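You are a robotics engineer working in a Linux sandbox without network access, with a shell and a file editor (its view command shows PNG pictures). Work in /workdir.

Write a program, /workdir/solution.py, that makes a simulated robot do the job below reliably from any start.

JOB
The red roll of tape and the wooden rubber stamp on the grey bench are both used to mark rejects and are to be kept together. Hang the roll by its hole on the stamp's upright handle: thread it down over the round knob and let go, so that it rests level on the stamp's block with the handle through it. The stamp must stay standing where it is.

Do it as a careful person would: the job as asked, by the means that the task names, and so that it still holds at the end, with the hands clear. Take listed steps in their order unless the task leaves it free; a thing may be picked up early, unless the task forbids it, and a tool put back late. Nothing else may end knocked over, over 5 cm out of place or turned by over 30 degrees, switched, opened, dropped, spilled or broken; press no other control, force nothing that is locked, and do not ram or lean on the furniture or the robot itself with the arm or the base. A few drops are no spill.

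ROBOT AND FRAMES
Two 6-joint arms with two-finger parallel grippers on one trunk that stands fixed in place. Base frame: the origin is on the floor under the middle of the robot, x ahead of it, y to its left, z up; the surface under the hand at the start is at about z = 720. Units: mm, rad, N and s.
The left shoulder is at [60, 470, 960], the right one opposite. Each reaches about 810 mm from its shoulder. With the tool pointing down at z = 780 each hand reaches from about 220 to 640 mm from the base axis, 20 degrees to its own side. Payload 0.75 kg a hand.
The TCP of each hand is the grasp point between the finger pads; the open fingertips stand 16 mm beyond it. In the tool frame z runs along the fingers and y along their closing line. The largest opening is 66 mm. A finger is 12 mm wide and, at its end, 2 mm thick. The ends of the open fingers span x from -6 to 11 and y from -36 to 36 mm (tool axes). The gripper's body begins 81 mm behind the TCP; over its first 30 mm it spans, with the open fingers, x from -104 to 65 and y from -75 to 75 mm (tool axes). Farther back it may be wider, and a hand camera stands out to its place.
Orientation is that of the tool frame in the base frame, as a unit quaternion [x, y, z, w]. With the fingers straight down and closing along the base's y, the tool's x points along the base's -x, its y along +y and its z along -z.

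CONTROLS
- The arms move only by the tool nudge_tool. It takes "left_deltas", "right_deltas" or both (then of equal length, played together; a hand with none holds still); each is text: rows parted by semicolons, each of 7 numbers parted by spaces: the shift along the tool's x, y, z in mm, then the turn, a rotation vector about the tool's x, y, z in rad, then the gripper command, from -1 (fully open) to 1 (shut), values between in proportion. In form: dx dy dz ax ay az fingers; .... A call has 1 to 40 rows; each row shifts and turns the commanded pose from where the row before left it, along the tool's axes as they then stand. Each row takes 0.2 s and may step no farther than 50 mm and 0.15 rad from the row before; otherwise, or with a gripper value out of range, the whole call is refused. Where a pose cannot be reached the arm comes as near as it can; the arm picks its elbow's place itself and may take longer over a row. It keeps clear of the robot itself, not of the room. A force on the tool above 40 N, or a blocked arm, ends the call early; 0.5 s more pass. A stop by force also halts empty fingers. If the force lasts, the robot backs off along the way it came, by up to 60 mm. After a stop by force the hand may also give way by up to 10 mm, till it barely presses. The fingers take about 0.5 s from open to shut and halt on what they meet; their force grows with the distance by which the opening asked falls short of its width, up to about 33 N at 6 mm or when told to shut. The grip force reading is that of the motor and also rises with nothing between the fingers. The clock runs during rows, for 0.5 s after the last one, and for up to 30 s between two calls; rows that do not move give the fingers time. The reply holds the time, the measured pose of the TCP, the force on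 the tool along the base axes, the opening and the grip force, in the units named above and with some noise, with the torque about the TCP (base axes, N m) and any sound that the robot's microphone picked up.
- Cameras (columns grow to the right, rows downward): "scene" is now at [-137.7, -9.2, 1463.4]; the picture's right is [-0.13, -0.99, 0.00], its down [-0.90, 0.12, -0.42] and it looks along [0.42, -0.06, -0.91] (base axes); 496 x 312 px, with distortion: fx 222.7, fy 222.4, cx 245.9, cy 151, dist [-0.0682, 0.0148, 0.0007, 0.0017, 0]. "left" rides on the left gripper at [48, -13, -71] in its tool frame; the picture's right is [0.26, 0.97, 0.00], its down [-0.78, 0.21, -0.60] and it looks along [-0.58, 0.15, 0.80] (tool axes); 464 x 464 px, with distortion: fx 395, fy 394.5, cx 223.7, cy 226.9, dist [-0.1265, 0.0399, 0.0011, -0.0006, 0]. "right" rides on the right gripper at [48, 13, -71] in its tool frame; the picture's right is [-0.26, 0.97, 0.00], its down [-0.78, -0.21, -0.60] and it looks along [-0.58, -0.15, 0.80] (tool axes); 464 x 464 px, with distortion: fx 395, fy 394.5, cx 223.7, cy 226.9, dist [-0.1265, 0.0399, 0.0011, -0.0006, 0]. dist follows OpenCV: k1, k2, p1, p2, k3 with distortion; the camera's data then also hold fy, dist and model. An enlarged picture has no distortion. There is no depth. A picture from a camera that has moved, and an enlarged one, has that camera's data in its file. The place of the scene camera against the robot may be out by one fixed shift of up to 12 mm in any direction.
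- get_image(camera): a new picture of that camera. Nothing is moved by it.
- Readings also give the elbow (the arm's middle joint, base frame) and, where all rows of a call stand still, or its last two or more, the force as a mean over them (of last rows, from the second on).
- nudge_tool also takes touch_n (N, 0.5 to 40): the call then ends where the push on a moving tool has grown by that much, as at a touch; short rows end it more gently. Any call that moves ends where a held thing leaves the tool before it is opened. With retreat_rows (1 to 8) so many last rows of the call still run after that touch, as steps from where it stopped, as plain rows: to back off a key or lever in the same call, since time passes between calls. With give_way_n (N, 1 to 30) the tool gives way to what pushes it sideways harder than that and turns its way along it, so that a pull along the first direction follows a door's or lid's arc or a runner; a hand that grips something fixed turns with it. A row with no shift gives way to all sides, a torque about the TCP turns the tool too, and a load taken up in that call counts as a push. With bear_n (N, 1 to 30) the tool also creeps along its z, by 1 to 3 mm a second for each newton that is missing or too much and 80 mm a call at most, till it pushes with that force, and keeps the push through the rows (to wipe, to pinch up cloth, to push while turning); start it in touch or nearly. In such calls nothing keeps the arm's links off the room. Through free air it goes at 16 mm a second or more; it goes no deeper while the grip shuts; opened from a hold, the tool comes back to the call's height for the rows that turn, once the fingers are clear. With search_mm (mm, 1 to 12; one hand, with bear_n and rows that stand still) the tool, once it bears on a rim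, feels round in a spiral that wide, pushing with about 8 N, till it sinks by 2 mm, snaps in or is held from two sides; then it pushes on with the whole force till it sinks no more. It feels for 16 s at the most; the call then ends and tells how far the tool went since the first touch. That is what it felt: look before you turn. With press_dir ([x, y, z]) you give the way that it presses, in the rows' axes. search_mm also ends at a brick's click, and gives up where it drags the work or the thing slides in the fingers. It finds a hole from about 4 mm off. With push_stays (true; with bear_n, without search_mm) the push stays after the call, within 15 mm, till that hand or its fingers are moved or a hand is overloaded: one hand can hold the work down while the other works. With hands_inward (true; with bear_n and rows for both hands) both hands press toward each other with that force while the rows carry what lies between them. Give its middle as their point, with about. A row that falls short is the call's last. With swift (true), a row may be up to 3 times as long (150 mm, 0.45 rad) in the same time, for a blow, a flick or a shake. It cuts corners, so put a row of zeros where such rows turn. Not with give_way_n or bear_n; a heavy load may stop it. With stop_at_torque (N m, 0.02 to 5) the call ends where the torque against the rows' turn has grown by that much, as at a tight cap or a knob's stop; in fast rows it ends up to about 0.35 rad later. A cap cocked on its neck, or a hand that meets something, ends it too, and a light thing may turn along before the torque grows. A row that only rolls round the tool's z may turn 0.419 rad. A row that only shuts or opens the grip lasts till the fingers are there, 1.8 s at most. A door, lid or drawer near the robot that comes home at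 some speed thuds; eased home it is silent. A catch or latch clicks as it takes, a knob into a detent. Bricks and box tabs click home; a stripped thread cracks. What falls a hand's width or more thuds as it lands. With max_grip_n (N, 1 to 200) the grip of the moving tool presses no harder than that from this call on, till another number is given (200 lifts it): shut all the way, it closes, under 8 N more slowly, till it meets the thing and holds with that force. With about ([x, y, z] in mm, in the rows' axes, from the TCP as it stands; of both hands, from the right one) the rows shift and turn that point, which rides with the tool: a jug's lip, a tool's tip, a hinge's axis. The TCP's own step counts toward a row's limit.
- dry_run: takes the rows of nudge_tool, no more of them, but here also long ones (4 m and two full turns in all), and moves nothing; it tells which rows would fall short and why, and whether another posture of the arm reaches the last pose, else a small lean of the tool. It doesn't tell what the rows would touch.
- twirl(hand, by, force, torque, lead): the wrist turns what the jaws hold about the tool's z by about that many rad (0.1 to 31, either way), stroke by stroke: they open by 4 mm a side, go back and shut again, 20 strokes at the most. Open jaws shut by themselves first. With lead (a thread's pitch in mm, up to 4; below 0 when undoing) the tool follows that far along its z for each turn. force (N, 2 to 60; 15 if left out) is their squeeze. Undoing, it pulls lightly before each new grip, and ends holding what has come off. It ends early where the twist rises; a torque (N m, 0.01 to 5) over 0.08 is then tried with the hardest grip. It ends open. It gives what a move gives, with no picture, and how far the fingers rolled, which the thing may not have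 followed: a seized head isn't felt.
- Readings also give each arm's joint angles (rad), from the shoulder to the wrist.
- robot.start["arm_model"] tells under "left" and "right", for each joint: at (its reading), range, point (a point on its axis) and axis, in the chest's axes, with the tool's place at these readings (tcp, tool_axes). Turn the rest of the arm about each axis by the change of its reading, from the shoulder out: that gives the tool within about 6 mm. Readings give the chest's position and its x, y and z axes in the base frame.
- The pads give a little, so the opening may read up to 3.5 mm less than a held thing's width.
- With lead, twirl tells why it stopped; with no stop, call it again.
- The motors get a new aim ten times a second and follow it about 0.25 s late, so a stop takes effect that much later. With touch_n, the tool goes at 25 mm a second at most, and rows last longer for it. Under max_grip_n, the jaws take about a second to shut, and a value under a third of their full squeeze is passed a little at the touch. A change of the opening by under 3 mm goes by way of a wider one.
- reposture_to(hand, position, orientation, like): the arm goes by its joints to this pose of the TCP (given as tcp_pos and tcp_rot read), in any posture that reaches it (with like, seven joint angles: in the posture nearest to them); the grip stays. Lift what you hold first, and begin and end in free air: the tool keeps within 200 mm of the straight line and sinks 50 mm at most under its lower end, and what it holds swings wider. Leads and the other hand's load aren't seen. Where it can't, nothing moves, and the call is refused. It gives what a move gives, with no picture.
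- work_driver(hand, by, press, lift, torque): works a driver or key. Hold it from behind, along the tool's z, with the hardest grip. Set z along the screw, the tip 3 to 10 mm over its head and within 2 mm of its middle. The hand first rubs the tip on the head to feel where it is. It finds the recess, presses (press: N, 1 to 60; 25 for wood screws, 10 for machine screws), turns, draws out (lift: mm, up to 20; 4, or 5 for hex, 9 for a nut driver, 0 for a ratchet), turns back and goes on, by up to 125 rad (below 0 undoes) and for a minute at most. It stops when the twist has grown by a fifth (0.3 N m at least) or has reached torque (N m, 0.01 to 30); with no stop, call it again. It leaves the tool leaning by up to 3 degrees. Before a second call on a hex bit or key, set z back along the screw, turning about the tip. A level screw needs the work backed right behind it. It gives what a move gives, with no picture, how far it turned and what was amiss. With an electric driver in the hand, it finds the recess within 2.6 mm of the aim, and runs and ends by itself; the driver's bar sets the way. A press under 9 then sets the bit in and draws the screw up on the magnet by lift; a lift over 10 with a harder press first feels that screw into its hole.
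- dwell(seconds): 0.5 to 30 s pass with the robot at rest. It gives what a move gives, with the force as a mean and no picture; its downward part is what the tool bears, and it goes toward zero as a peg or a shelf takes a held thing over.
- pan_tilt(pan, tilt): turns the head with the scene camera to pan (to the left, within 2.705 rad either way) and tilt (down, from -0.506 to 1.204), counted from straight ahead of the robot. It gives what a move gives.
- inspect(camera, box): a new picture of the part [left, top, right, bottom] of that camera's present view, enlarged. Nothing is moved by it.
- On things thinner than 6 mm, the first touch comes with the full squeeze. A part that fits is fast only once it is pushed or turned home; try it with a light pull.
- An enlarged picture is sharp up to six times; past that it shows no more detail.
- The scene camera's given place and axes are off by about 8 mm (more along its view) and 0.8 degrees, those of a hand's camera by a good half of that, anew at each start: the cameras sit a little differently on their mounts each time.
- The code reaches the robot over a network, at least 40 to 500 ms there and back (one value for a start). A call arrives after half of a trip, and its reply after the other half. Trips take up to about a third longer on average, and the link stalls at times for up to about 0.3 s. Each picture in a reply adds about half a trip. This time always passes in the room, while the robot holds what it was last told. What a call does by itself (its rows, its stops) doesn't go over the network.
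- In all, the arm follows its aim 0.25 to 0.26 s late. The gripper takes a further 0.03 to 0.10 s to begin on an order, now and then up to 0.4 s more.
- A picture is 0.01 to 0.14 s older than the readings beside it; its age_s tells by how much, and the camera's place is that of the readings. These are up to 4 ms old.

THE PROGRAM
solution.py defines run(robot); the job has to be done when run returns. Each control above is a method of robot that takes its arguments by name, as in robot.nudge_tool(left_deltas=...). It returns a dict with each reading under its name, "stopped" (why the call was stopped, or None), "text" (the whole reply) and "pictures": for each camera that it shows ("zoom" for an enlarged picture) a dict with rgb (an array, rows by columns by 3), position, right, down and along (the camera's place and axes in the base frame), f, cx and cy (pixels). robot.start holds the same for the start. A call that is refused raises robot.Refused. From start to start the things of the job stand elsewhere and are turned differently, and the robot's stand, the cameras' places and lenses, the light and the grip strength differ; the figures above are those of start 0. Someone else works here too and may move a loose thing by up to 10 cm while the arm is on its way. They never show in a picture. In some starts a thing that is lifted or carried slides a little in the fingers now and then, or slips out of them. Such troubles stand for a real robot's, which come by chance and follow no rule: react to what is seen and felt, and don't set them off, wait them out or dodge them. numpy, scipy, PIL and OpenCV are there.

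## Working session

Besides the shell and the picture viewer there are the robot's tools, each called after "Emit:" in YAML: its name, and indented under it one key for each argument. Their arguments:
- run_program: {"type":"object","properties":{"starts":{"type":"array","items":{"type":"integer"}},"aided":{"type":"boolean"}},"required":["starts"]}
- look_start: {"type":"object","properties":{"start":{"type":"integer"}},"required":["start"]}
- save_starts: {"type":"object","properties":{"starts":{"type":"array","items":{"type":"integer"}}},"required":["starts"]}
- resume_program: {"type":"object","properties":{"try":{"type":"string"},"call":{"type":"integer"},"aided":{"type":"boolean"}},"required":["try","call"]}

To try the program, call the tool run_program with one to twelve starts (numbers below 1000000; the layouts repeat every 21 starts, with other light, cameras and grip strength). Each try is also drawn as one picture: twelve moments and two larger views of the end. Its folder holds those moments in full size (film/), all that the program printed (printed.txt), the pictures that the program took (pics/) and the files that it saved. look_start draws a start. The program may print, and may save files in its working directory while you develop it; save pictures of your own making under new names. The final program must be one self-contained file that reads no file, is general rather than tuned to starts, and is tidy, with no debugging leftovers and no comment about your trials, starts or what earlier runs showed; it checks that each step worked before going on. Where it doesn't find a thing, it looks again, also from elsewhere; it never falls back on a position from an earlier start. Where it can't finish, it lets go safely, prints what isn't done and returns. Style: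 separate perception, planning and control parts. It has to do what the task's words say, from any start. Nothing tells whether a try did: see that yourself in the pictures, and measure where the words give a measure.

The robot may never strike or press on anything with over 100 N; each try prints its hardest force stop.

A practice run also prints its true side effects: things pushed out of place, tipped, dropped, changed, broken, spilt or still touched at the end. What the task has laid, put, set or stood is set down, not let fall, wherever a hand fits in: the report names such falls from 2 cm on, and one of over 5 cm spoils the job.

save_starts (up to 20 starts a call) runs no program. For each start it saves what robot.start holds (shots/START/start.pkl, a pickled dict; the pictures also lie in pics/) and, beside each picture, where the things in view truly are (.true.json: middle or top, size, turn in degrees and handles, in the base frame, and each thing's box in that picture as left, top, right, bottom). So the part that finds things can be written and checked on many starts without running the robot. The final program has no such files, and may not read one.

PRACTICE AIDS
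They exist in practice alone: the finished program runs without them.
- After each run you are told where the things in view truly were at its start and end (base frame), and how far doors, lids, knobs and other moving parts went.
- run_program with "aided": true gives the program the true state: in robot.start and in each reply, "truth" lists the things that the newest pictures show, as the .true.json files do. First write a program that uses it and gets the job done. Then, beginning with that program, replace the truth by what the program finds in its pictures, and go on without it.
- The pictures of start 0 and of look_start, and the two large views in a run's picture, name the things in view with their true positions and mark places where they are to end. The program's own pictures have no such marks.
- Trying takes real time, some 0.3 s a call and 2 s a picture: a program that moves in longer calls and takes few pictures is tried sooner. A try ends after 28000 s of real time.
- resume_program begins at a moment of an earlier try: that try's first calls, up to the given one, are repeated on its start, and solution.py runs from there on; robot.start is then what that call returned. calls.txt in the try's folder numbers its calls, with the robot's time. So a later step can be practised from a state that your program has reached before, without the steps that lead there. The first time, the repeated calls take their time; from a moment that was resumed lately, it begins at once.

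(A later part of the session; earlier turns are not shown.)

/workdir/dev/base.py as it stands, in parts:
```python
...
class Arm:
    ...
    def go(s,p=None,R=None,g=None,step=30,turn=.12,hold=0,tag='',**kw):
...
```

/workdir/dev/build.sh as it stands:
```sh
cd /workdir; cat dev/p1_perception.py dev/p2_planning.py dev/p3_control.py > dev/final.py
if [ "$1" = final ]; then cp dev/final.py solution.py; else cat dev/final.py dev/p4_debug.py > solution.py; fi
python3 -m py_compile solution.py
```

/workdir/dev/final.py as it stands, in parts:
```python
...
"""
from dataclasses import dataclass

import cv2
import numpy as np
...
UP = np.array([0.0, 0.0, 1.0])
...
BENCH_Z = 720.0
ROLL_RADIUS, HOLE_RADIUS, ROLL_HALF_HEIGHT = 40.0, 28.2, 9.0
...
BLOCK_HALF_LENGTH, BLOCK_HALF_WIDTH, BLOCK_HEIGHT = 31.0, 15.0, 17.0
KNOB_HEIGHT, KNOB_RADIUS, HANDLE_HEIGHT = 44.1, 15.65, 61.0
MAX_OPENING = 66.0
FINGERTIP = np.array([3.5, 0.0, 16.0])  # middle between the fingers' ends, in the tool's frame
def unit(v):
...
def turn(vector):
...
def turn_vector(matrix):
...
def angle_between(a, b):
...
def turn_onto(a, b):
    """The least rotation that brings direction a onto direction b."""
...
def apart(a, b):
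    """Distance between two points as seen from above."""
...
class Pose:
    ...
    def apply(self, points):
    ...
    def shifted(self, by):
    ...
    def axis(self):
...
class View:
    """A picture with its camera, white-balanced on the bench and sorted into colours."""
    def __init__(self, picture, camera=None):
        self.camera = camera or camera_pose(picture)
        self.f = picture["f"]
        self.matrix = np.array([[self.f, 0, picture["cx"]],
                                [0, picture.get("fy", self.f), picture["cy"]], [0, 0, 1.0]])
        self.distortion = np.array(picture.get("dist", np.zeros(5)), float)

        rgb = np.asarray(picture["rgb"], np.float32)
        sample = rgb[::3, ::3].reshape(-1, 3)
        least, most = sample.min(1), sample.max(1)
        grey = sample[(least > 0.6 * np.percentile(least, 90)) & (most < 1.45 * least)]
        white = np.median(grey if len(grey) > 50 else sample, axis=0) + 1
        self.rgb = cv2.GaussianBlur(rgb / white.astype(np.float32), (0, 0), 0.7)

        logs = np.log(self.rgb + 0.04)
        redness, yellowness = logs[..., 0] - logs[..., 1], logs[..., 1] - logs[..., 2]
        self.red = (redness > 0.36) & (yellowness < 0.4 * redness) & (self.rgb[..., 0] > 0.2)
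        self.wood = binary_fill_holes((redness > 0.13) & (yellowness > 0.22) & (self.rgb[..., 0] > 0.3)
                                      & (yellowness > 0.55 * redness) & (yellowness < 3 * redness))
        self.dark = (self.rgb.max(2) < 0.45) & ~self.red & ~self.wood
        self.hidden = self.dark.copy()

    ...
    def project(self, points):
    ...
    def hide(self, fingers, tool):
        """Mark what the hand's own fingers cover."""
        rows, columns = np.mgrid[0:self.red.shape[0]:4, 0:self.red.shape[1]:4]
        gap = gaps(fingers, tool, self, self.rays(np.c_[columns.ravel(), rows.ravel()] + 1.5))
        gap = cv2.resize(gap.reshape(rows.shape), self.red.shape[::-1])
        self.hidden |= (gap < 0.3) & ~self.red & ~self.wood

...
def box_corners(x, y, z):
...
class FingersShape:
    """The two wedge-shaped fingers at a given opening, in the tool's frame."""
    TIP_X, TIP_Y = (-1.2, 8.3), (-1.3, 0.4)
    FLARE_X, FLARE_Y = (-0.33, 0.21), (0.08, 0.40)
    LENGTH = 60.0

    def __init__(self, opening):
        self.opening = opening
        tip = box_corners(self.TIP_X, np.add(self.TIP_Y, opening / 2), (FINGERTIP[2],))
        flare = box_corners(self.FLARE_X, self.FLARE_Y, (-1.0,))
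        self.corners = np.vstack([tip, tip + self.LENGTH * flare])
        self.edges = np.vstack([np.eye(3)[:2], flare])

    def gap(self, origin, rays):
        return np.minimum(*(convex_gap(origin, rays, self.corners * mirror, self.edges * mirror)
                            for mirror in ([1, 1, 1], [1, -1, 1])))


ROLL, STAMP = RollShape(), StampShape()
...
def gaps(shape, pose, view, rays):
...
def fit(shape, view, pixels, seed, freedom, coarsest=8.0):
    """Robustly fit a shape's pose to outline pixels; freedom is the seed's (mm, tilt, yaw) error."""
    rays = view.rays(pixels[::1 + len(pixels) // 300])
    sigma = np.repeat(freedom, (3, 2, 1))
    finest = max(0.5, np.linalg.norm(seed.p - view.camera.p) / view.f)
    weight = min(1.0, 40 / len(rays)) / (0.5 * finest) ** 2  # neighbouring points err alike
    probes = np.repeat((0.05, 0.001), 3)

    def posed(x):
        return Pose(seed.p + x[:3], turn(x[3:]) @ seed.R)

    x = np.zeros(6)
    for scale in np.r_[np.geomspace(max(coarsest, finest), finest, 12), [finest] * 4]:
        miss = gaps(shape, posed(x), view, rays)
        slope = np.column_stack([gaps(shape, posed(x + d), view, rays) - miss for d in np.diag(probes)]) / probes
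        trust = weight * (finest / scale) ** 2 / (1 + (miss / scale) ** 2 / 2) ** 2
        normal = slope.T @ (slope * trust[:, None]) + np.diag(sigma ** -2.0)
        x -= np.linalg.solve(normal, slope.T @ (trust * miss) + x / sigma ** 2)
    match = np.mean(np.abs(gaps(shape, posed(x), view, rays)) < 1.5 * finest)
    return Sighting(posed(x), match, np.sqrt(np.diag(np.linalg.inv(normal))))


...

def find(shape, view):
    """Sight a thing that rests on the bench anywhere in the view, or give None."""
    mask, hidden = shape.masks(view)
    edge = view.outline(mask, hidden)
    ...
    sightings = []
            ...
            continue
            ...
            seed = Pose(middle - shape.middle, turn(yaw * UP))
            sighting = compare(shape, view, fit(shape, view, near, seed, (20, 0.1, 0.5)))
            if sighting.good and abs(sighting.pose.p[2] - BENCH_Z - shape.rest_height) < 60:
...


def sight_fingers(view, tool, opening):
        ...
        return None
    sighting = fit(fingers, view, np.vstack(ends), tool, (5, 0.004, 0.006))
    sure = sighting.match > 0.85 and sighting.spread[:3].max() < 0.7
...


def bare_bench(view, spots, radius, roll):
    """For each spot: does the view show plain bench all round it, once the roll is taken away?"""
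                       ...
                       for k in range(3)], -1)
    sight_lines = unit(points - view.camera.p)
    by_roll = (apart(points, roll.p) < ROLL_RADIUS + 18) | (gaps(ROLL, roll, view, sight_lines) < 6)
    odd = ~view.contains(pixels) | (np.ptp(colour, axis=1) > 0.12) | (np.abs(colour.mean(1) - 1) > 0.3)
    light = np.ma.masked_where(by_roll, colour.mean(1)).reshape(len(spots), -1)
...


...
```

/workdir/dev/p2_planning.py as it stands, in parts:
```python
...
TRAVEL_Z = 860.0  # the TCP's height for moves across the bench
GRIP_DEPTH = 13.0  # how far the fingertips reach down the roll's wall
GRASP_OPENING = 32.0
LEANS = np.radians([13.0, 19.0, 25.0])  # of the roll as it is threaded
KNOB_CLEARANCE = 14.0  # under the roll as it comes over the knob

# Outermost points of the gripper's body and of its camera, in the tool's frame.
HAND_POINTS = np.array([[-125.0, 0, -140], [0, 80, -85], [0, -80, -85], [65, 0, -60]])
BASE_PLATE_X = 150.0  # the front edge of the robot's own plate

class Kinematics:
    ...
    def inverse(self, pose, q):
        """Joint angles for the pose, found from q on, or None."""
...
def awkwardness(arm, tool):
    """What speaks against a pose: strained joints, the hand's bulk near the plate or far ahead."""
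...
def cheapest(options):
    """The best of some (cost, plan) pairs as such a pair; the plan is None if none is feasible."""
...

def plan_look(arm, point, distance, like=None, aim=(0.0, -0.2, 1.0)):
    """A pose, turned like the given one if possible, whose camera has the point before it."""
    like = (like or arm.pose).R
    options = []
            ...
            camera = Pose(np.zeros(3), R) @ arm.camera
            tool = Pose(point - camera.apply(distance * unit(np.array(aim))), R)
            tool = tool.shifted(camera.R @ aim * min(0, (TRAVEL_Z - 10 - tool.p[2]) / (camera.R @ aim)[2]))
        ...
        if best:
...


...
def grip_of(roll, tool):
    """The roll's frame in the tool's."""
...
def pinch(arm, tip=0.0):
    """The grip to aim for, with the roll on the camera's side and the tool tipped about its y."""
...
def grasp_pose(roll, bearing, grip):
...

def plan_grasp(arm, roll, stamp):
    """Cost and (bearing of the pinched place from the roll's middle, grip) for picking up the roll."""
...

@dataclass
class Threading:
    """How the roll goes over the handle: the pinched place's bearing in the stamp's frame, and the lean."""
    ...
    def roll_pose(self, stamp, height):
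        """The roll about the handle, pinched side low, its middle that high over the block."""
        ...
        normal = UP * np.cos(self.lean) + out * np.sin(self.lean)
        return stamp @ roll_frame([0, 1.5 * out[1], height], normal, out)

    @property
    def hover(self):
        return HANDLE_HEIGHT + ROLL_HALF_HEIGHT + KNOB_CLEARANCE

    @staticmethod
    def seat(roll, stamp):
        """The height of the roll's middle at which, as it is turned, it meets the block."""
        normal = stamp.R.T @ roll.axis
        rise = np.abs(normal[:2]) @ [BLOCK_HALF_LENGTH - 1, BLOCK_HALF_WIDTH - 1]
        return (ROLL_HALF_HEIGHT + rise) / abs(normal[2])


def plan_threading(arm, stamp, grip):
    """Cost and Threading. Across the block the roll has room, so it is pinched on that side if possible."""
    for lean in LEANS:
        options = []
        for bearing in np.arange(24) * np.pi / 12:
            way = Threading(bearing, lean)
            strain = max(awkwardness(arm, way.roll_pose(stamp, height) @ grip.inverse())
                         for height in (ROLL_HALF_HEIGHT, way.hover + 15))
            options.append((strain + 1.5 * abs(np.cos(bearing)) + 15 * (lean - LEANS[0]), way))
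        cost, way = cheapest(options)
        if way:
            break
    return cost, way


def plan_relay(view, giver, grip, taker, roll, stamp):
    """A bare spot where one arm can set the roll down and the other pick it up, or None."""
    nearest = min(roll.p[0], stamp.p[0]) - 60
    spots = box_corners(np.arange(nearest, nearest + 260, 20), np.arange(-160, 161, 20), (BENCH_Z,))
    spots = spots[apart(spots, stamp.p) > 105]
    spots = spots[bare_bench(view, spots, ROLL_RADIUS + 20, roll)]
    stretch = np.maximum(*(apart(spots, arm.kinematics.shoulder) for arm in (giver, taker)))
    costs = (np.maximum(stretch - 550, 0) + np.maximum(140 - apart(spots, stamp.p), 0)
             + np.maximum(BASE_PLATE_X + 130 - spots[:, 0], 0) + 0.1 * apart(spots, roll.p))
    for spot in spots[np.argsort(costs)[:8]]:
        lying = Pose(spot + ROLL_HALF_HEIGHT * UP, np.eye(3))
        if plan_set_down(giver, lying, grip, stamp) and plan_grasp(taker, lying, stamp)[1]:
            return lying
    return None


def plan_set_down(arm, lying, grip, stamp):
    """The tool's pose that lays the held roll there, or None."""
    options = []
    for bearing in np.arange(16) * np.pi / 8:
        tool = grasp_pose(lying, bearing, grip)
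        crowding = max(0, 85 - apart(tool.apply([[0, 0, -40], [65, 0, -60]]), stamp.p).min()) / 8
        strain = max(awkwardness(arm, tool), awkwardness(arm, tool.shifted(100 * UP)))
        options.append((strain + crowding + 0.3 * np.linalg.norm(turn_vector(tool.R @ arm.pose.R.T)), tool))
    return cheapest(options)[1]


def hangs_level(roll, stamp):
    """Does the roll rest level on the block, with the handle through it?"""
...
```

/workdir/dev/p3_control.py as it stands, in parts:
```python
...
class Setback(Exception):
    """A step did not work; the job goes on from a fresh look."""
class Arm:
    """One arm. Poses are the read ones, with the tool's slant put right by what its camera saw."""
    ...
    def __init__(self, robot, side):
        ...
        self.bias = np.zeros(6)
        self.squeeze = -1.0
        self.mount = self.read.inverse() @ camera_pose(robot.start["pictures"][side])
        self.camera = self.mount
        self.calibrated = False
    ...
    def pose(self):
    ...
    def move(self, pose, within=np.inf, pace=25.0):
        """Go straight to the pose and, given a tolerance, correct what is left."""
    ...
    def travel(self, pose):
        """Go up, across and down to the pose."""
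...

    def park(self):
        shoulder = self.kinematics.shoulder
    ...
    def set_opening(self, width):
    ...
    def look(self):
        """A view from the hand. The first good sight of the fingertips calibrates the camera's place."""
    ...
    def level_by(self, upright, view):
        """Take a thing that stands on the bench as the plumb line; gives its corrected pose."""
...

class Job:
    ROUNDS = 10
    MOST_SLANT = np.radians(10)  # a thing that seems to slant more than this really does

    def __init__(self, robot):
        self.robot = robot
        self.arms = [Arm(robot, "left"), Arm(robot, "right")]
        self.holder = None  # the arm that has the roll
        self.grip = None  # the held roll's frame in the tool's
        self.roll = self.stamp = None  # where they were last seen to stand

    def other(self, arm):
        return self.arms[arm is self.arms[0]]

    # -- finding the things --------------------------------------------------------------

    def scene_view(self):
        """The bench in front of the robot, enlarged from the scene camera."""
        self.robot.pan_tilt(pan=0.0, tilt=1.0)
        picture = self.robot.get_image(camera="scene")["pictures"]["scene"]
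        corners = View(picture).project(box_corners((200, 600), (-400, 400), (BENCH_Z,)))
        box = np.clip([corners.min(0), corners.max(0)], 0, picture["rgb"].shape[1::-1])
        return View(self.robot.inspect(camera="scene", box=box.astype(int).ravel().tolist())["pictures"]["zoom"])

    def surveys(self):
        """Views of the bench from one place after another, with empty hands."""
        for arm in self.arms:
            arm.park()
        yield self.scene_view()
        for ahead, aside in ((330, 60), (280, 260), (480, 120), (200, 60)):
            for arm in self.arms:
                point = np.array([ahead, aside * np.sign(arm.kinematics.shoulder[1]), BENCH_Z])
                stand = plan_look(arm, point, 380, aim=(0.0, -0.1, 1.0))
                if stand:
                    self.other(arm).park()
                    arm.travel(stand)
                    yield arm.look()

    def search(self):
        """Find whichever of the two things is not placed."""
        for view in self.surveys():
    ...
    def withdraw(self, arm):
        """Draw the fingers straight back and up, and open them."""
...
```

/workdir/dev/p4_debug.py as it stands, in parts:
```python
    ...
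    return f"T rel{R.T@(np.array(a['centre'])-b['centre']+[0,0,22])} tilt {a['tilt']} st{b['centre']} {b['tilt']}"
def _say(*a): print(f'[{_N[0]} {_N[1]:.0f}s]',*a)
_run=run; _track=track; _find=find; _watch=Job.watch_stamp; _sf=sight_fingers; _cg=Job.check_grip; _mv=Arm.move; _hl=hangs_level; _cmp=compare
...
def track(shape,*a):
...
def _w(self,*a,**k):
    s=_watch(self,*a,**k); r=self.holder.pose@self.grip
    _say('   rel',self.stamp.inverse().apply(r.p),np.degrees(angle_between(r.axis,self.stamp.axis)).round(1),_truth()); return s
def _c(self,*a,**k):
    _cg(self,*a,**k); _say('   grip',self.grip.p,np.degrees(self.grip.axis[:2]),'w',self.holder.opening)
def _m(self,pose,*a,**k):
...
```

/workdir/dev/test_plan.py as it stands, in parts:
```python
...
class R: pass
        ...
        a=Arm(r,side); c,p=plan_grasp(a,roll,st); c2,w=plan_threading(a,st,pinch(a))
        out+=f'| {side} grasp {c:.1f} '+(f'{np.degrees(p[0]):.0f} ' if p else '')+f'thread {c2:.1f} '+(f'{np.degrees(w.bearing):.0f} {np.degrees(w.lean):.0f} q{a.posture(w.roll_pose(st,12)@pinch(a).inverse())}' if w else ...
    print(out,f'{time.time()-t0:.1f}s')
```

```bash
cd /workdir; python3 - <<'E'
import re
def sub(f,a,b,n=1):
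    s=open(f).read(); assert s.count(a)>=1,(f,a); open(f,'w').write(s.replace(a,b) if n==0 else s.replace(a,b,n))
f='dev/p1_perception.py'
sub(f,"""        self.hidden |= (gap < 0.3) & ~self.red & ~self.wood""","""        self.hidden = (self.dark & (gap < 3) | (gap < 0.3)) & ~self.red & ~self.wood""")
sub(f,"""(self.rgb[..., 0] > 0.3)
""","""(self.rgb[..., 0] > 0.2)
""")
sub(f,"LENGTH = 60.0","LENGTH = 70.0")
sub(f,'''    """Robustly fit a shape's pose to outline pixels; freedom is the seed's (mm, tilt, yaw) error."""''','''    """Robustly fit a shape's pose to outline pixels.

    freedom tells how far off the seed may be: sideways, in height, in tilt and in yaw.
    """''')
sub(f,"np.repeat(freedom, (3, 2, 1))","np.repeat(freedom, (2, 1, 2, 1))")
sub(f,"(20, 0.1, 0.5)","(20, 20, 0.1, 0.5)")
sub(f,"(5, 0.004, 0.006)","(5, 5, 0.004, 0.006)")
sub(f,'''def find(shape, view):''','''def track_held(view, expected):
    """Sight the roll in the fingers. Part of it is hidden, so it has slid only if that fits far better."""
    free = track(ROLL, view, expected, (6, 6, 0.2, 0.2))
    firm = track(ROLL, view, expected, (0.02, 0.02, 0.0005, 0.0005), 0.5)
    return firm if firm and (not free or firm.match > free.match - 0.15) else free


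def find(shape, view):''')
sub(f,'''    sight_lines = unit(points - view.camera.p)
    by_roll = (apart(points, roll.p) < ROLL_RADIUS + 18) | (gaps(ROLL, roll, view, sight_lines) < 6)
''','''    by_roll = np.zeros(len(points), bool)
    if roll:
        by_roll = (apart(points, roll.p) < ROLL_RADIUS + 18) | (gaps(ROLL, roll, view, unit(points - view.camera.p)) < 6)
''')

f='dev/p2_planning.py'
sub(f,"[13.0, 19.0, 25.0]","[17.0, 23.0]")
sub(f,"GRIP_DEPTH = 13.0","GRIP_DEPTH = 12.5")
sub(f,"[0, 1.5 * out[1], height]","[0, 2.5 * out[1], height]")
sub(f,"KNOB_CLEARANCE = 14.0","KNOB_CLEARANCE = 20.0")
sub(f,'''def plan_look(arm, point, distance, like=None, aim=(0.0, -0.2, 1.0)):
    """A pose, turned like the given one if possible, whose camera has the point before it."""
''','''def plan_look(arm, point, distance, like=None):
    """A pose, turned like the given one if possible, whose camera sees the point past the fingers."""
    aim = np.array([-0.3 * np.sign(arm.camera.p[1]), -0.3, 1.0] if arm.grip else [0.0, -0.2, 1.0])
''')
sub(f,"distance * unit(np.array(aim))","distance * unit(aim)")
s=open(f).read()
a=s.index("def plan_grasp("); b=s.index("@dataclass\nclass Threading")
s=s[:a]+'''def room_to_stamp(tool, opening, stamp):
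    """The least distance from the fingers' backs and the camera to the stamp."""
    corners = FingersShape(opening).corners
    share = np.linspace(0, 1, 15)[:, None, None]
    edges = corners[:4] + share * (corners[4:] - corners[:4])
    backs = np.concatenate([edges[:, [1, 3]], edges[:, [1, 3]].mean(1, keepdims=True)], 1).reshape(-1, 3)
    points = (stamp.inverse() @ tool).apply(np.vstack([backs, backs * [1, -1, 1], CAMERA_POINTS]))
    handle = np.linalg.norm(points[:, None] - np.outer(STAMP.balls[:, 0], UP), axis=2) - STAMP.balls[:, 1]
    block = (np.abs(points + BLOCK_HEIGHT * UP) - [BLOCK_HALF_LENGTH, BLOCK_HALF_WIDTH, BLOCK_HEIGHT]).max(1)
    return min(handle.min(), block.min())


def threaded(roll, stamp):
    """Is the handle in the roll's hole?"""
    return apart(roll.p, stamp.p) < HOLE_RADIUS - 3


@dataclass
class Grasp:
    """How the roll is picked up: the pinched place's bearing, the grip, and the tool's outward lean."""
    bearing: float
    grip: Pose
    lean: float
    opening: float

    def tool_pose(self, roll):
        leaning = Pose(FINGERTIP, turn([-self.lean * np.sign(self.grip.p[1]), 0, 0])) @ Pose(-FINGERTIP, np.eye(3))
        return grasp_pose(roll, self.bearing, self.grip) @ leaning


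def plan_grasp(arm, roll, stamp):
    """Cost and Grasp. With the handle in the hole, the fingers come in leaning and nearly shut."""
    to_shoulder = arm.kinematics.shoulder - roll.p
    leans, opening = ((0.0, 0.15, 0.3), NARROW_OPENING) if threaded(roll, stamp) else ((0.0,), GRASP_OPENING)
    for tips in ((0.0,), (-0.25, 0.25), (-0.5, 0.5)):
        options = []
        for tip, lean, offset in product(tips, leans, np.arange(-8, 8) * np.pi / 8):
            grasp = Grasp(np.arctan2(to_shoulder[1], to_shoulder[0]) + offset, pinch(arm, tip), lean, opening)
            tool = grasp.tool_pose(roll)
            room = room_to_stamp(tool, opening, stamp)
            if room > 0:
                strain = max(awkwardness(arm, tool), awkwardness(arm, tool.shifted(100 * UP)))
                crowding = max(0, 25 - room) / 25 + max(0, 6 - room) / 3
                options.append((strain + crowding + 0.2 * abs(offset) + 8 * abs(tip) + lean, grasp))
        cost, grasp = cheapest(options)
        if grasp:
            break
    return cost, grasp


def sound(grip):
    """Do the fingers still hold the wall deeply and squarely enough to thread the roll?"""
    fingertip = grip.inverse().apply(FINGERTIP)
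    return ROLL_HALF_HEIGHT - fingertip[2] > 5 and angle_between(grip.axis, -UP) < 0.6


'''+s[b:]
a=s.index("def plan_threading("); b=s.index("def hangs_level")
s=s[:a]+'''def plan_threading(arm, stamp, grip):
    """Cost and Threading. Across the block the roll has room, so it is pinched on that side if possible."""
    for lean in LEANS:
        options = []
        for bearing in np.arange(24) * np.pi / 12:
            way = Threading(bearing, lean)
            strain = max(awkwardness(arm, way.roll_pose(stamp, height) @ grip.inverse())
                         for height in (ROLL_HALF_HEIGHT, HOVER_HEIGHT + 10))
            options.append((strain + 1.5 * abs(np.cos(bearing)) + 15 * (lean - LEANS[0]), way))
        cost, way = cheapest(options)
        if way:
            break
    return cost, way


def plan_spot(view, giver, grip, taker, roll, stamp):
    """A bare spot where one arm can set the roll down and the taker pick it up, or None."""
    nearest = min(roll.p[0], stamp.p[0]) - 60
    spots = box_corners(np.arange(nearest, nearest + 260, 20), np.arange(-300, 301, 20), (BENCH_Z,))
    stretch = np.maximum(*(apart(spots, arm.kinematics.shoulder) for arm in (giver, taker)))
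    costs = (np.maximum(stretch - 550, 0) + np.maximum(140 - apart(spots, stamp.p), 0)
             + np.maximum(BASE_PLATE_X + 130 - spots[:, 0], 0) + 0.1 * apart(spots, roll.p))
    spots = spots[np.argsort(costs)]
    spots = spots[apart(spots, stamp.p) > 100][:150]
    for spot in spots[bare_bench(view, spots, ROLL_RADIUS + 20, None if giver.grip else roll)][:8]:
        lying = Pose(spot + ROLL_HALF_HEIGHT * UP, np.eye(3))
        if plan_set_down(giver, lying, grip, stamp) is not None and plan_grasp(taker, lying, stamp)[1]:
            return lying
    return None


def plan_set_down(arm, lying, grip, stamp):
    """The bearing of the pinched place with which the arm can lay the roll there, or None."""
    options = []
    for bearing in np.arange(16) * np.pi / 8:
        tool = grasp_pose(lying, bearing, grip)
        crowding = max(0, 30 - room_to_stamp(tool, GRASP_OPENING, stamp)) / 8
        strain = max(awkwardness(arm, tool), awkwardness(arm, tool.shifted(100 * UP)))
        options.append((strain + crowding + 0.3 * np.linalg.norm(turn_vector(tool.R @ arm.pose.R.T)), bearing))
    return cheapest(options)[1]


def hangs_level(roll, stamp):
    """Does the roll rest level on the block, with the handle through it?"""
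    return (threaded(roll, stamp) and abs(roll.p[2] - stamp.p[2] - ROLL_HALF_HEIGHT) < 8
            and angle_between(roll.axis, stamp.axis) < np.radians(5))

'''
s=s.replace('''    @property
    def hover(self):
        return HANDLE_HEIGHT + ROLL_HALF_HEIGHT + KNOB_CLEARANCE

''','')
s=s.replace('''KNOB_CLEARANCE = 20.0  # under the roll as it comes over the knob''','''HOVER_HEIGHT = HANDLE_HEIGHT + ROLL_HALF_HEIGHT + 22  # of the roll over the block, as it comes to the knob''')
s=s.replace("GRASP_OPENING = 32.0","GRASP_OPENING, NARROW_OPENING = 32.0, 21.0")
s=s.replace("BASE_PLATE_X =","CAMERA_POINTS = np.array([[45.0, 0, -50], [70, 0, -60]])\nBASE_PLATE_X =")
s=s.replace('''    @staticmethod
    def seat(roll, stamp):
        """The height of the roll's middle at which, as it is turned, it meets the block."""
        normal = stamp.R.T @ roll.axis
        rise = np.abs(normal[:2]) @ [BLOCK_HALF_LENGTH - 1, BLOCK_HALF_WIDTH - 1]
        return (ROLL_HALF_HEIGHT + rise) / abs(normal[2])
''','''    @property
    def seat(self):
        """The height of the roll's middle at which it meets the block."""
        foot = Pose(np.zeros(3), np.eye(3))
        roll = self.roll_pose(foot, 0)
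        corners = box_corners((1 - BLOCK_HALF_LENGTH, BLOCK_HALF_LENGTH - 1), (1 - BLOCK_HALF_WIDTH, BLOCK_HALF_WIDTH - 1), (0,))
        return (ROLL_HALF_HEIGHT + roll.inverse().apply(corners)[:, 2].max()) / np.cos(self.lean)
''')
open(f,'w').write(s)
sub('dev/p1_perception.py',"from dataclasses import dataclass\n","from dataclasses import dataclass\nfrom itertools import product\n")

f='dev/p3_control.py'
s=open(f).read()
s=s.replace("        self.squeeze = -1.0\n","        self.squeeze = -1.0\n        self.grip = None  # the held roll's frame in the tool's\n")
a=s.index("class Job:")
s=s[:a]+'''class Job:
    ROUNDS = 12
    MOST_SLANT = np.radians(10)  # a thing that seems to slant more than this really does

    def __init__(self, robot):
        self.robot = robot
        self.arms = [Arm(robot, "left"), Arm(robot, "right")]
        self.roll = self.stamp = None  # where they were last seen to stand

    @property
    def holder(self):
        return next((arm for arm in self.arms if arm.grip), None)

    def other(self, arm):
        return self.arms[arm is self.arms[0]]

    # -- finding the things --------------------------------------------------------------

    def scene_view(self):
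        """The bench in front of the robot, enlarged from the scene camera."""
        self.robot.pan_tilt(pan=0.0, tilt=1.0)
        picture = self.robot.get_image(camera="scene")["pictures"]["scene"]
        corners = View(picture).project(box_corners((200, 600), (-400, 400), (BENCH_Z,)))
        box = np.clip([corners.min(0), corners.max(0)], 0, picture["rgb"].shape[1::-1])
        return View(self.robot.inspect(camera="scene", box=box.astype(int).ravel().tolist())["pictures"]["zoom"])

    def surveys(self):
        """Views of the bench from one place after another. A held roll stays over the bench."""
        holder = self.holder
        if holder:
            yield self.scene_view()
            holder.travel(Pose(np.r_[self.roll.p[:2], TRAVEL_Z], holder.pose.R))
        else:
            for arm in self.arms:
                arm.park()
        yield self.scene_view()
        for ahead, aside in ((330, 60), (280, 260), (480, 120), (200, 60), (350, -120)):
            for arm in [holder] if holder else self.arms:
                point = np.array([ahead, aside * np.sign(arm.kinematics.shoulder[1]), BENCH_Z])
                stand = plan_look(arm, point, 380)
                if stand:
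                    self.other(arm).park()
                    arm.travel(stand)
                    yield arm.look()

    def search(self):
        """Find whichever of the two things has no known place."""
        for view in self.surveys():
            if not self.holder:
                roll = find(ROLL, view)
                self.roll = self.roll or roll and roll.pose
            stamp = find(STAMP, view)
            self.stamp = self.stamp or stamp and stamp.pose
            if self.roll and self.stamp:
                return
        raise Setback("the roll is not in sight" if self.stamp else "the stamp is not in sight")

    def examine(self, arm, shape, rough, like=None):
        """Bring the arm's camera before a thing and give its pose, or None if it is not about."""
        self.other(arm).park()
        distance, seen = 200, None
        for _ in range(3):
            stand = plan_look(arm, rough.apply(shape.middle), distance, like)
            if stand is None:
                return None
            arm.travel(stand)
            view = arm.look()
            seen = find(shape, view)
            if seen and seen.whole and apart(seen.pose.p, rough.p) < 50 and distance == 200:
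                break
            if seen is None and distance > 200:
                return None
            rough, distance = (seen.pose, 200) if seen else (rough, 330)
        if seen is None:
            return None
        slant = angle_between(turn_onto(seen.pose.axis, UP) @ arm.level @ UP, UP)
        return arm.level_by(seen.pose, view) if slant < self.MOST_SLANT and seen.whole else seen.pose

    def examine_stamp(self, arm):
        """Look closely at the stamp, with the hand turned as it will be for threading."""
        grip = arm.grip or pinch(arm)
        way = plan_threading(arm, self.stamp, grip)[1]
        if way is None:
            return
        like = Threading(way.bearing, 0.0).roll_pose(self.stamp, 0) @ grip.inverse()
        self.stamp = self.examine(arm, STAMP, self.stamp, like)
        if self.stamp is None:
            raise Setback("the stamp is no longer where it was")

    def check_grip(self, arm):
        """Measure how the roll lies in the fingers now; gives the view."""
        view = arm.look()
        if arm.opening < 6:
            arm.grip = self.roll = None
            arm.withdraw()
            raise Setback("the roll is not in the fingers")
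        held = track_held(view, arm.pose @ arm.grip)
        if held is None:
            raise Setback("the held roll cannot be made out")
        arm.grip = grip_of(held.pose, arm.pose)
        return view

    def watch_stamp(self, arm, freedom):
        """One look past the held roll: how it lies in the fingers, and where the stamp stands."""
        view = self.check_grip(arm)
        seen = track(STAMP, view, self.stamp, freedom)
        if seen:
            self.stamp = Pose(seen.pose.p, turn_onto(seen.pose.axis, UP) @ seen.pose.R)
        return seen

    def hung(self, arm):
        """Look at the result."""
        stamp = None
        for distance in (170, 230):
            stand = plan_look(arm, self.stamp.apply(STAMP.middle), distance)
            if stand is None:
                break
            arm.travel(stand)
            view = arm.look()
            stamp = track(STAMP, view, self.stamp, (8, 1, 0.01, 0.1))
            roll = track(ROLL, view, self.stamp.shifted(ROLL_HALF_HEIGHT * UP), (10, 10, 0.2, 0.1)) or find(ROLL, view)
            self.roll = roll and roll.pose
            if stamp and roll and hangs_level(roll.pose, stamp.pose):
                return True
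        self.stamp = stamp and stamp.pose
        return False

    # -- the steps -----------------------------------------------------------------------

    def pick(self, arm):
        """Pinch the roll's wall and lift it a little."""
        grasp = plan_grasp(arm, self.roll, self.stamp)[1]
        self.roll = self.examine(arm, ROLL, self.roll, grasp and grasp.tool_pose(self.roll))
        if self.roll is None:
            raise Setback("the roll is no longer where it was")
        grasp = plan_grasp(arm, self.roll, self.stamp)[1]
        if grasp is None:
            raise Setback(f"the {arm.side} hand cannot get at the roll")
        arm.set_opening(grasp.opening)

        def tool_at(height):
            tool = grasp.tool_pose(self.roll)
            return tool.shifted(-height * tool.axis)

        def error_at(height):
            seen = track(ROLL, arm.look(), self.roll, (6, 3, 0.01, 0.1) if height else (2, 1, 0.005, 0.1))
            if seen is None or np.linalg.norm(seen.pose.p - self.roll.p) > 20:
                self.roll = None
                arm.withdraw()
                raise Setback("the roll has moved")
            self.roll = Pose(seen.pose.p, self.roll.R)
            return np.abs(arm.pose.R.T @ (arm.pose.p - tool_at(height).p))

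        arm.travel(tool_at(60))
        error_at(60)
        for height, tolerance in ((25, (3, 3, 6)), (0, (3, 3, 1.5))):
            for _ in range(3):
                arm.move(tool_at(height), within=2.0, pace=12.0)
                if (error_at(height) < tolerance).all():
                    break
        arm.set_opening(0)
        arm.grip = grasp.grip
        arm.move(arm.pose.shifted(15 * UP), pace=12.0)
        self.check_grip(arm)

    def release(self, arm, gap):
        self.roll, arm.grip = arm.pose @ arm.grip, None
        arm.set_opening(arm.opening + gap)
        arm.withdraw()

    def set_down(self, arm, lying):
        """Lay the held roll on the bench there."""
        bearing = plan_set_down(arm, lying, arm.grip, self.stamp)
        if bearing is None:
            raise Setback("the place for the roll is out of reach")
        arm.travel(grasp_pose(lying, bearing, arm.grip).shifted(100 * UP))
        for height in (20, -2):
            self.check_grip(arm)
            arm.move(grasp_pose(lying, bearing, arm.grip).shifted(height * UP), pace=12.0)
        self.release(arm, 14)

    def relay(self, giver, taker):
        """Bring the roll to a bare spot from which the taker can pick it up."""
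        grip = giver.grip or plan_grasp(giver, self.roll, self.stamp)[1].grip
        spots = (plan_spot(view, giver, grip, taker, self.roll, self.stamp) for view in self.surveys())
        spot = next(filter(None, spots), None)
        if spot is None:
            raise Setback("there is no bare spot for the roll")
        if not giver.grip:
            self.pick(giver)
        self.set_down(giver, Pose(np.r_[spot.p[:2], self.roll.p[2]], spot.R))

    def thread(self, arm, way):
        """Lower the held roll over the knob onto the block, and let go."""
        def tool_at(height):
            return way.roll_pose(self.stamp, height) @ arm.grip.inverse()

        def on_target(height, aside, along):
            error = (arm.pose @ arm.grip).p - way.roll_pose(self.stamp, height).p
            return apart(error, np.zeros(3)) < aside and abs(error[2]) < along

        arm.travel(tool_at(HOVER_HEIGHT))
        stages = ((HOVER_HEIGHT, 5, 10, (6, 1.5, 0.005, 0.03)),
                  (KNOB_HEIGHT + 8, 3, 6, (3, 1.5, 0.005, 0.02)),
                  (way.seat + 11, 1.5, 4, (2, 1.5, 0.005, 0.02)),
                  (way.seat + 1, 2, 2, (1, 1, 0.005, 0.02)))
        for height, aside, along, freedom in stages:
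            for attempt in range(3):
                if attempt or height < HOVER_HEIGHT:
                    arm.move(tool_at(height), within=1.5, pace=8.0)
                if not self.watch_stamp(arm, freedom) and height == HOVER_HEIGHT:
                    self.stamp = None
                    raise Setback("the stamp is no longer where it was")
                if on_target(height, aside, along):
                    break
        self.release(arm, 5)

    def choose_hanger(self):
        """The arm that is to thread the roll; a relay counts as an extra cost."""
        def cost(arm):
            fetch = (0.0 if arm.grip else RELAY_COST) if self.holder else plan_grasp(arm, self.roll, self.stamp)[0]
            return min(fetch, RELAY_COST) + plan_threading(arm, self.stamp, arm.grip or pinch(arm))[0]

        hanger = cheapest((cost(arm), arm) for arm in self.arms)[1]
        if hanger is None:
            raise Setback("no hand reaches the stamp")
        return hanger

    def attempt(self):
        """One go at the job from the present state; tells whether it is done."""
        if self.holder:
            self.check_grip(self.holder)
        if not (self.roll and self.stamp):
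            self.search()
        hanger = self.choose_hanger()
        if self.holder:
            if self.holder is not hanger or not sound(hanger.grip):
                self.relay(self.holder, hanger)
        elif threaded(self.roll, self.stamp) and self.hung(hanger):
            return True
        elif self.roll and self.stamp:
            direct, by_other = (plan_grasp(arm, self.roll, self.stamp)[0] for arm in (hanger, self.other(hanger)))
            if direct > max(RELAY_COST, by_other):
                self.relay(self.other(hanger), hanger)
        else:
            return False

        self.examine_stamp(hanger)
        if not hanger.grip:
            self.pick(hanger)
        way = plan_threading(hanger, self.stamp, hanger.grip)[1]
        if way is None or not sound(hanger.grip):
            raise Setback("this grip does not do for threading")
        self.thread(hanger, way)
        return self.hung(hanger)

    def run(self):
        for _ in range(self.ROUNDS):
            try:
                if self.attempt():
                    print("Done: the roll rests level on the stamp's block, the handle through it.")
                    return
            except Setback as setback:
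                print(f"Setback: {setback}.")
        print("Not done.")


def run(robot):
    Job(robot).run()
'''
s=s.replace('''    def park(self):''','''    def withdraw(self):
        """Draw the empty fingers straight back and up, and open them."""
        if self.pose.p[2] < TRAVEL_Z - 25:
            self.move(self.pose.shifted(-45 * self.pose.axis), pace=10.0)
            self.move(self.pose.shifted(max(0, TRAVEL_Z - self.pose.p[2]) * UP))
        self.set_opening(MAX_OPENING)

    def park(self):''')
open(f,'w').write(s)
sub('dev/p2_planning.py',"\n# Outermost","RELAY_COST = 2.0  # of passing the roll from hand to hand, on the scale of awkwardness()\n\n# Outermost")

f='dev/p4_debug.py'
s=open(f).read()
s=s.replace("def _say(*a): print(f'[{_N[0]} {_N[1]:.0f}s]',*a)","_F=open('dbg.txt','w'); _print=print\ndef _say(*a): _print(f'[{_N[0]} {_N[1]:.0f}s]',*a,file=_F,flush=True)\ndef print(*a): _print(*a); _say(*a)")
s=s.replace("r=self.holder.pose@self.grip","r=self.holder.pose@self.holder.grip")
s=s.replace("_cg(self,*a,**k); _say('   grip',self.grip.p,np.degrees(self.grip.axis[:2]),'w',self.holder.opening)","v=_cg(self,*a,**k); _say('   grip',self.holder.grip.p,np.degrees(self.holder.grip.axis[:2]),'w',self.holder.opening,'Troll',_T.get('ro',{}).get('centre'),_T.get('ro',{}).get('tilt')); return v")
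open(f,'w').write(s)
E
sed -i "s/f'{np.degrees(p\[0\]):.0f} '/f'{np.degrees(p.bearing):.0f} '/" dev/test_plan.py; sh dev/build.sh; python3 dev/test_plan.py | cut -c1-170 | head -8; python3 - <<'E'
import sys; sys.path.insert(0,'/workdir/dev')
from final import *
class A: pass
for sg in (1,-1):
    a=A(); a.camera=Pose(np.array([48,13.*sg,-71]),np.eye(3))
    t=Grasp(0.,pinch(a),.3,20).tool_pose(Pose(np.zeros(3),np.eye(3))); print(t.p,-t.axis)
    st=Pose(np.zeros(3),np.eye(3))
    for lean in (9,13,17):
        w=Threading(np.pi/2,np.radians(lean)); print(lean,w.seat,room_to_stamp(w.roll_pose(st,w.seat)@pinch(a).inverse(),11.7,st))
E
```

```text
0 | left grasp inf thread 0.7 270 17 q[0.8  0.81 1.4  0.37 0.84 0.16]| right grasp 0.6 -140 thread 0.5 90 17 q[0.98 0.78 1.47 0.1  0.6  1.3 ] 0.5s
1 | left grasp 4.4 46 thread 1.2 255 17 q[ 1.18  0.7   1.65 -0.32  0.58  2.46]| right grasp 0.4 -151 thread 0.5 90 17 q[ 0.91  1.05  0.92  0.29  1.3  -0.48] 0.6s
2 | left grasp 2.5 98 thread 0.6 90 17 q[ 0.6   0.73  1.59  0.4   0.83 -0.14]| right grasp 0.4 -149 thread 2.0 270 23 q[1.04 1.06 0.93 0.04 0.75 1.49] 0.6s
3 | left grasp inf thread 0.5 90 17 q[ 0.49  0.65  1.75  0.33  0.92 -0.72]| right grasp 0.4 -156 thread inf  0.4s
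4 | left grasp inf thread 0.6 90 17 q[ 0.6   0.96  1.1   0.34  1.09 -0.1 ]| right grasp 0.3 -149 thread 2.0 270 23 q[0.92 1.06 0.94 0.06 0.75 1.43] 0.5s
5 | left grasp 2.5 39 thread 0.4 90 17 q[ 0.92  0.95  1.11  0.12  1.35 -1.2 ]| right grasp 0.7 -28 thread 1.4 60 17 q[1.01 1.04 0.93 0.31 1.05 0.33] 0.6s
6 | left grasp 0.4 146 thread 0.5 90 17 q[ 0.75  0.67  1.71  0.32  0.94 -0.74]| right grasp 0.4 -149 thread 1.1 300 17 q[ 1.28  1.05  0.91 -0.16  0.91  2.11] 0.5s
7 | left grasp inf thread 0.7 285 17 q[ 1.12  0.94  1.15 -0.05  1.35 -1.73]| right grasp 0.5 -155 thread 0.6 270 17 q[1.12 0.83 1.38 0.21 0.68 0.96] 0.5s
[38.82832331  3.5        11.78538383] [ 0.29552021 -0.          0.95533649]
9 10.933607195824193 4.273611769678096
13 11.8917211680845 6.741368080307838
17 12.927128645158927 8.96766235707702
[38.82832331 -3.5        11.78538383] [ 0.29552021 -0.          0.95533649]
9 10.933607195824193 4.273611769678096
13 11.8917211680845 6.741368080307838
17 12.927128645158927 8.96766235707702
```

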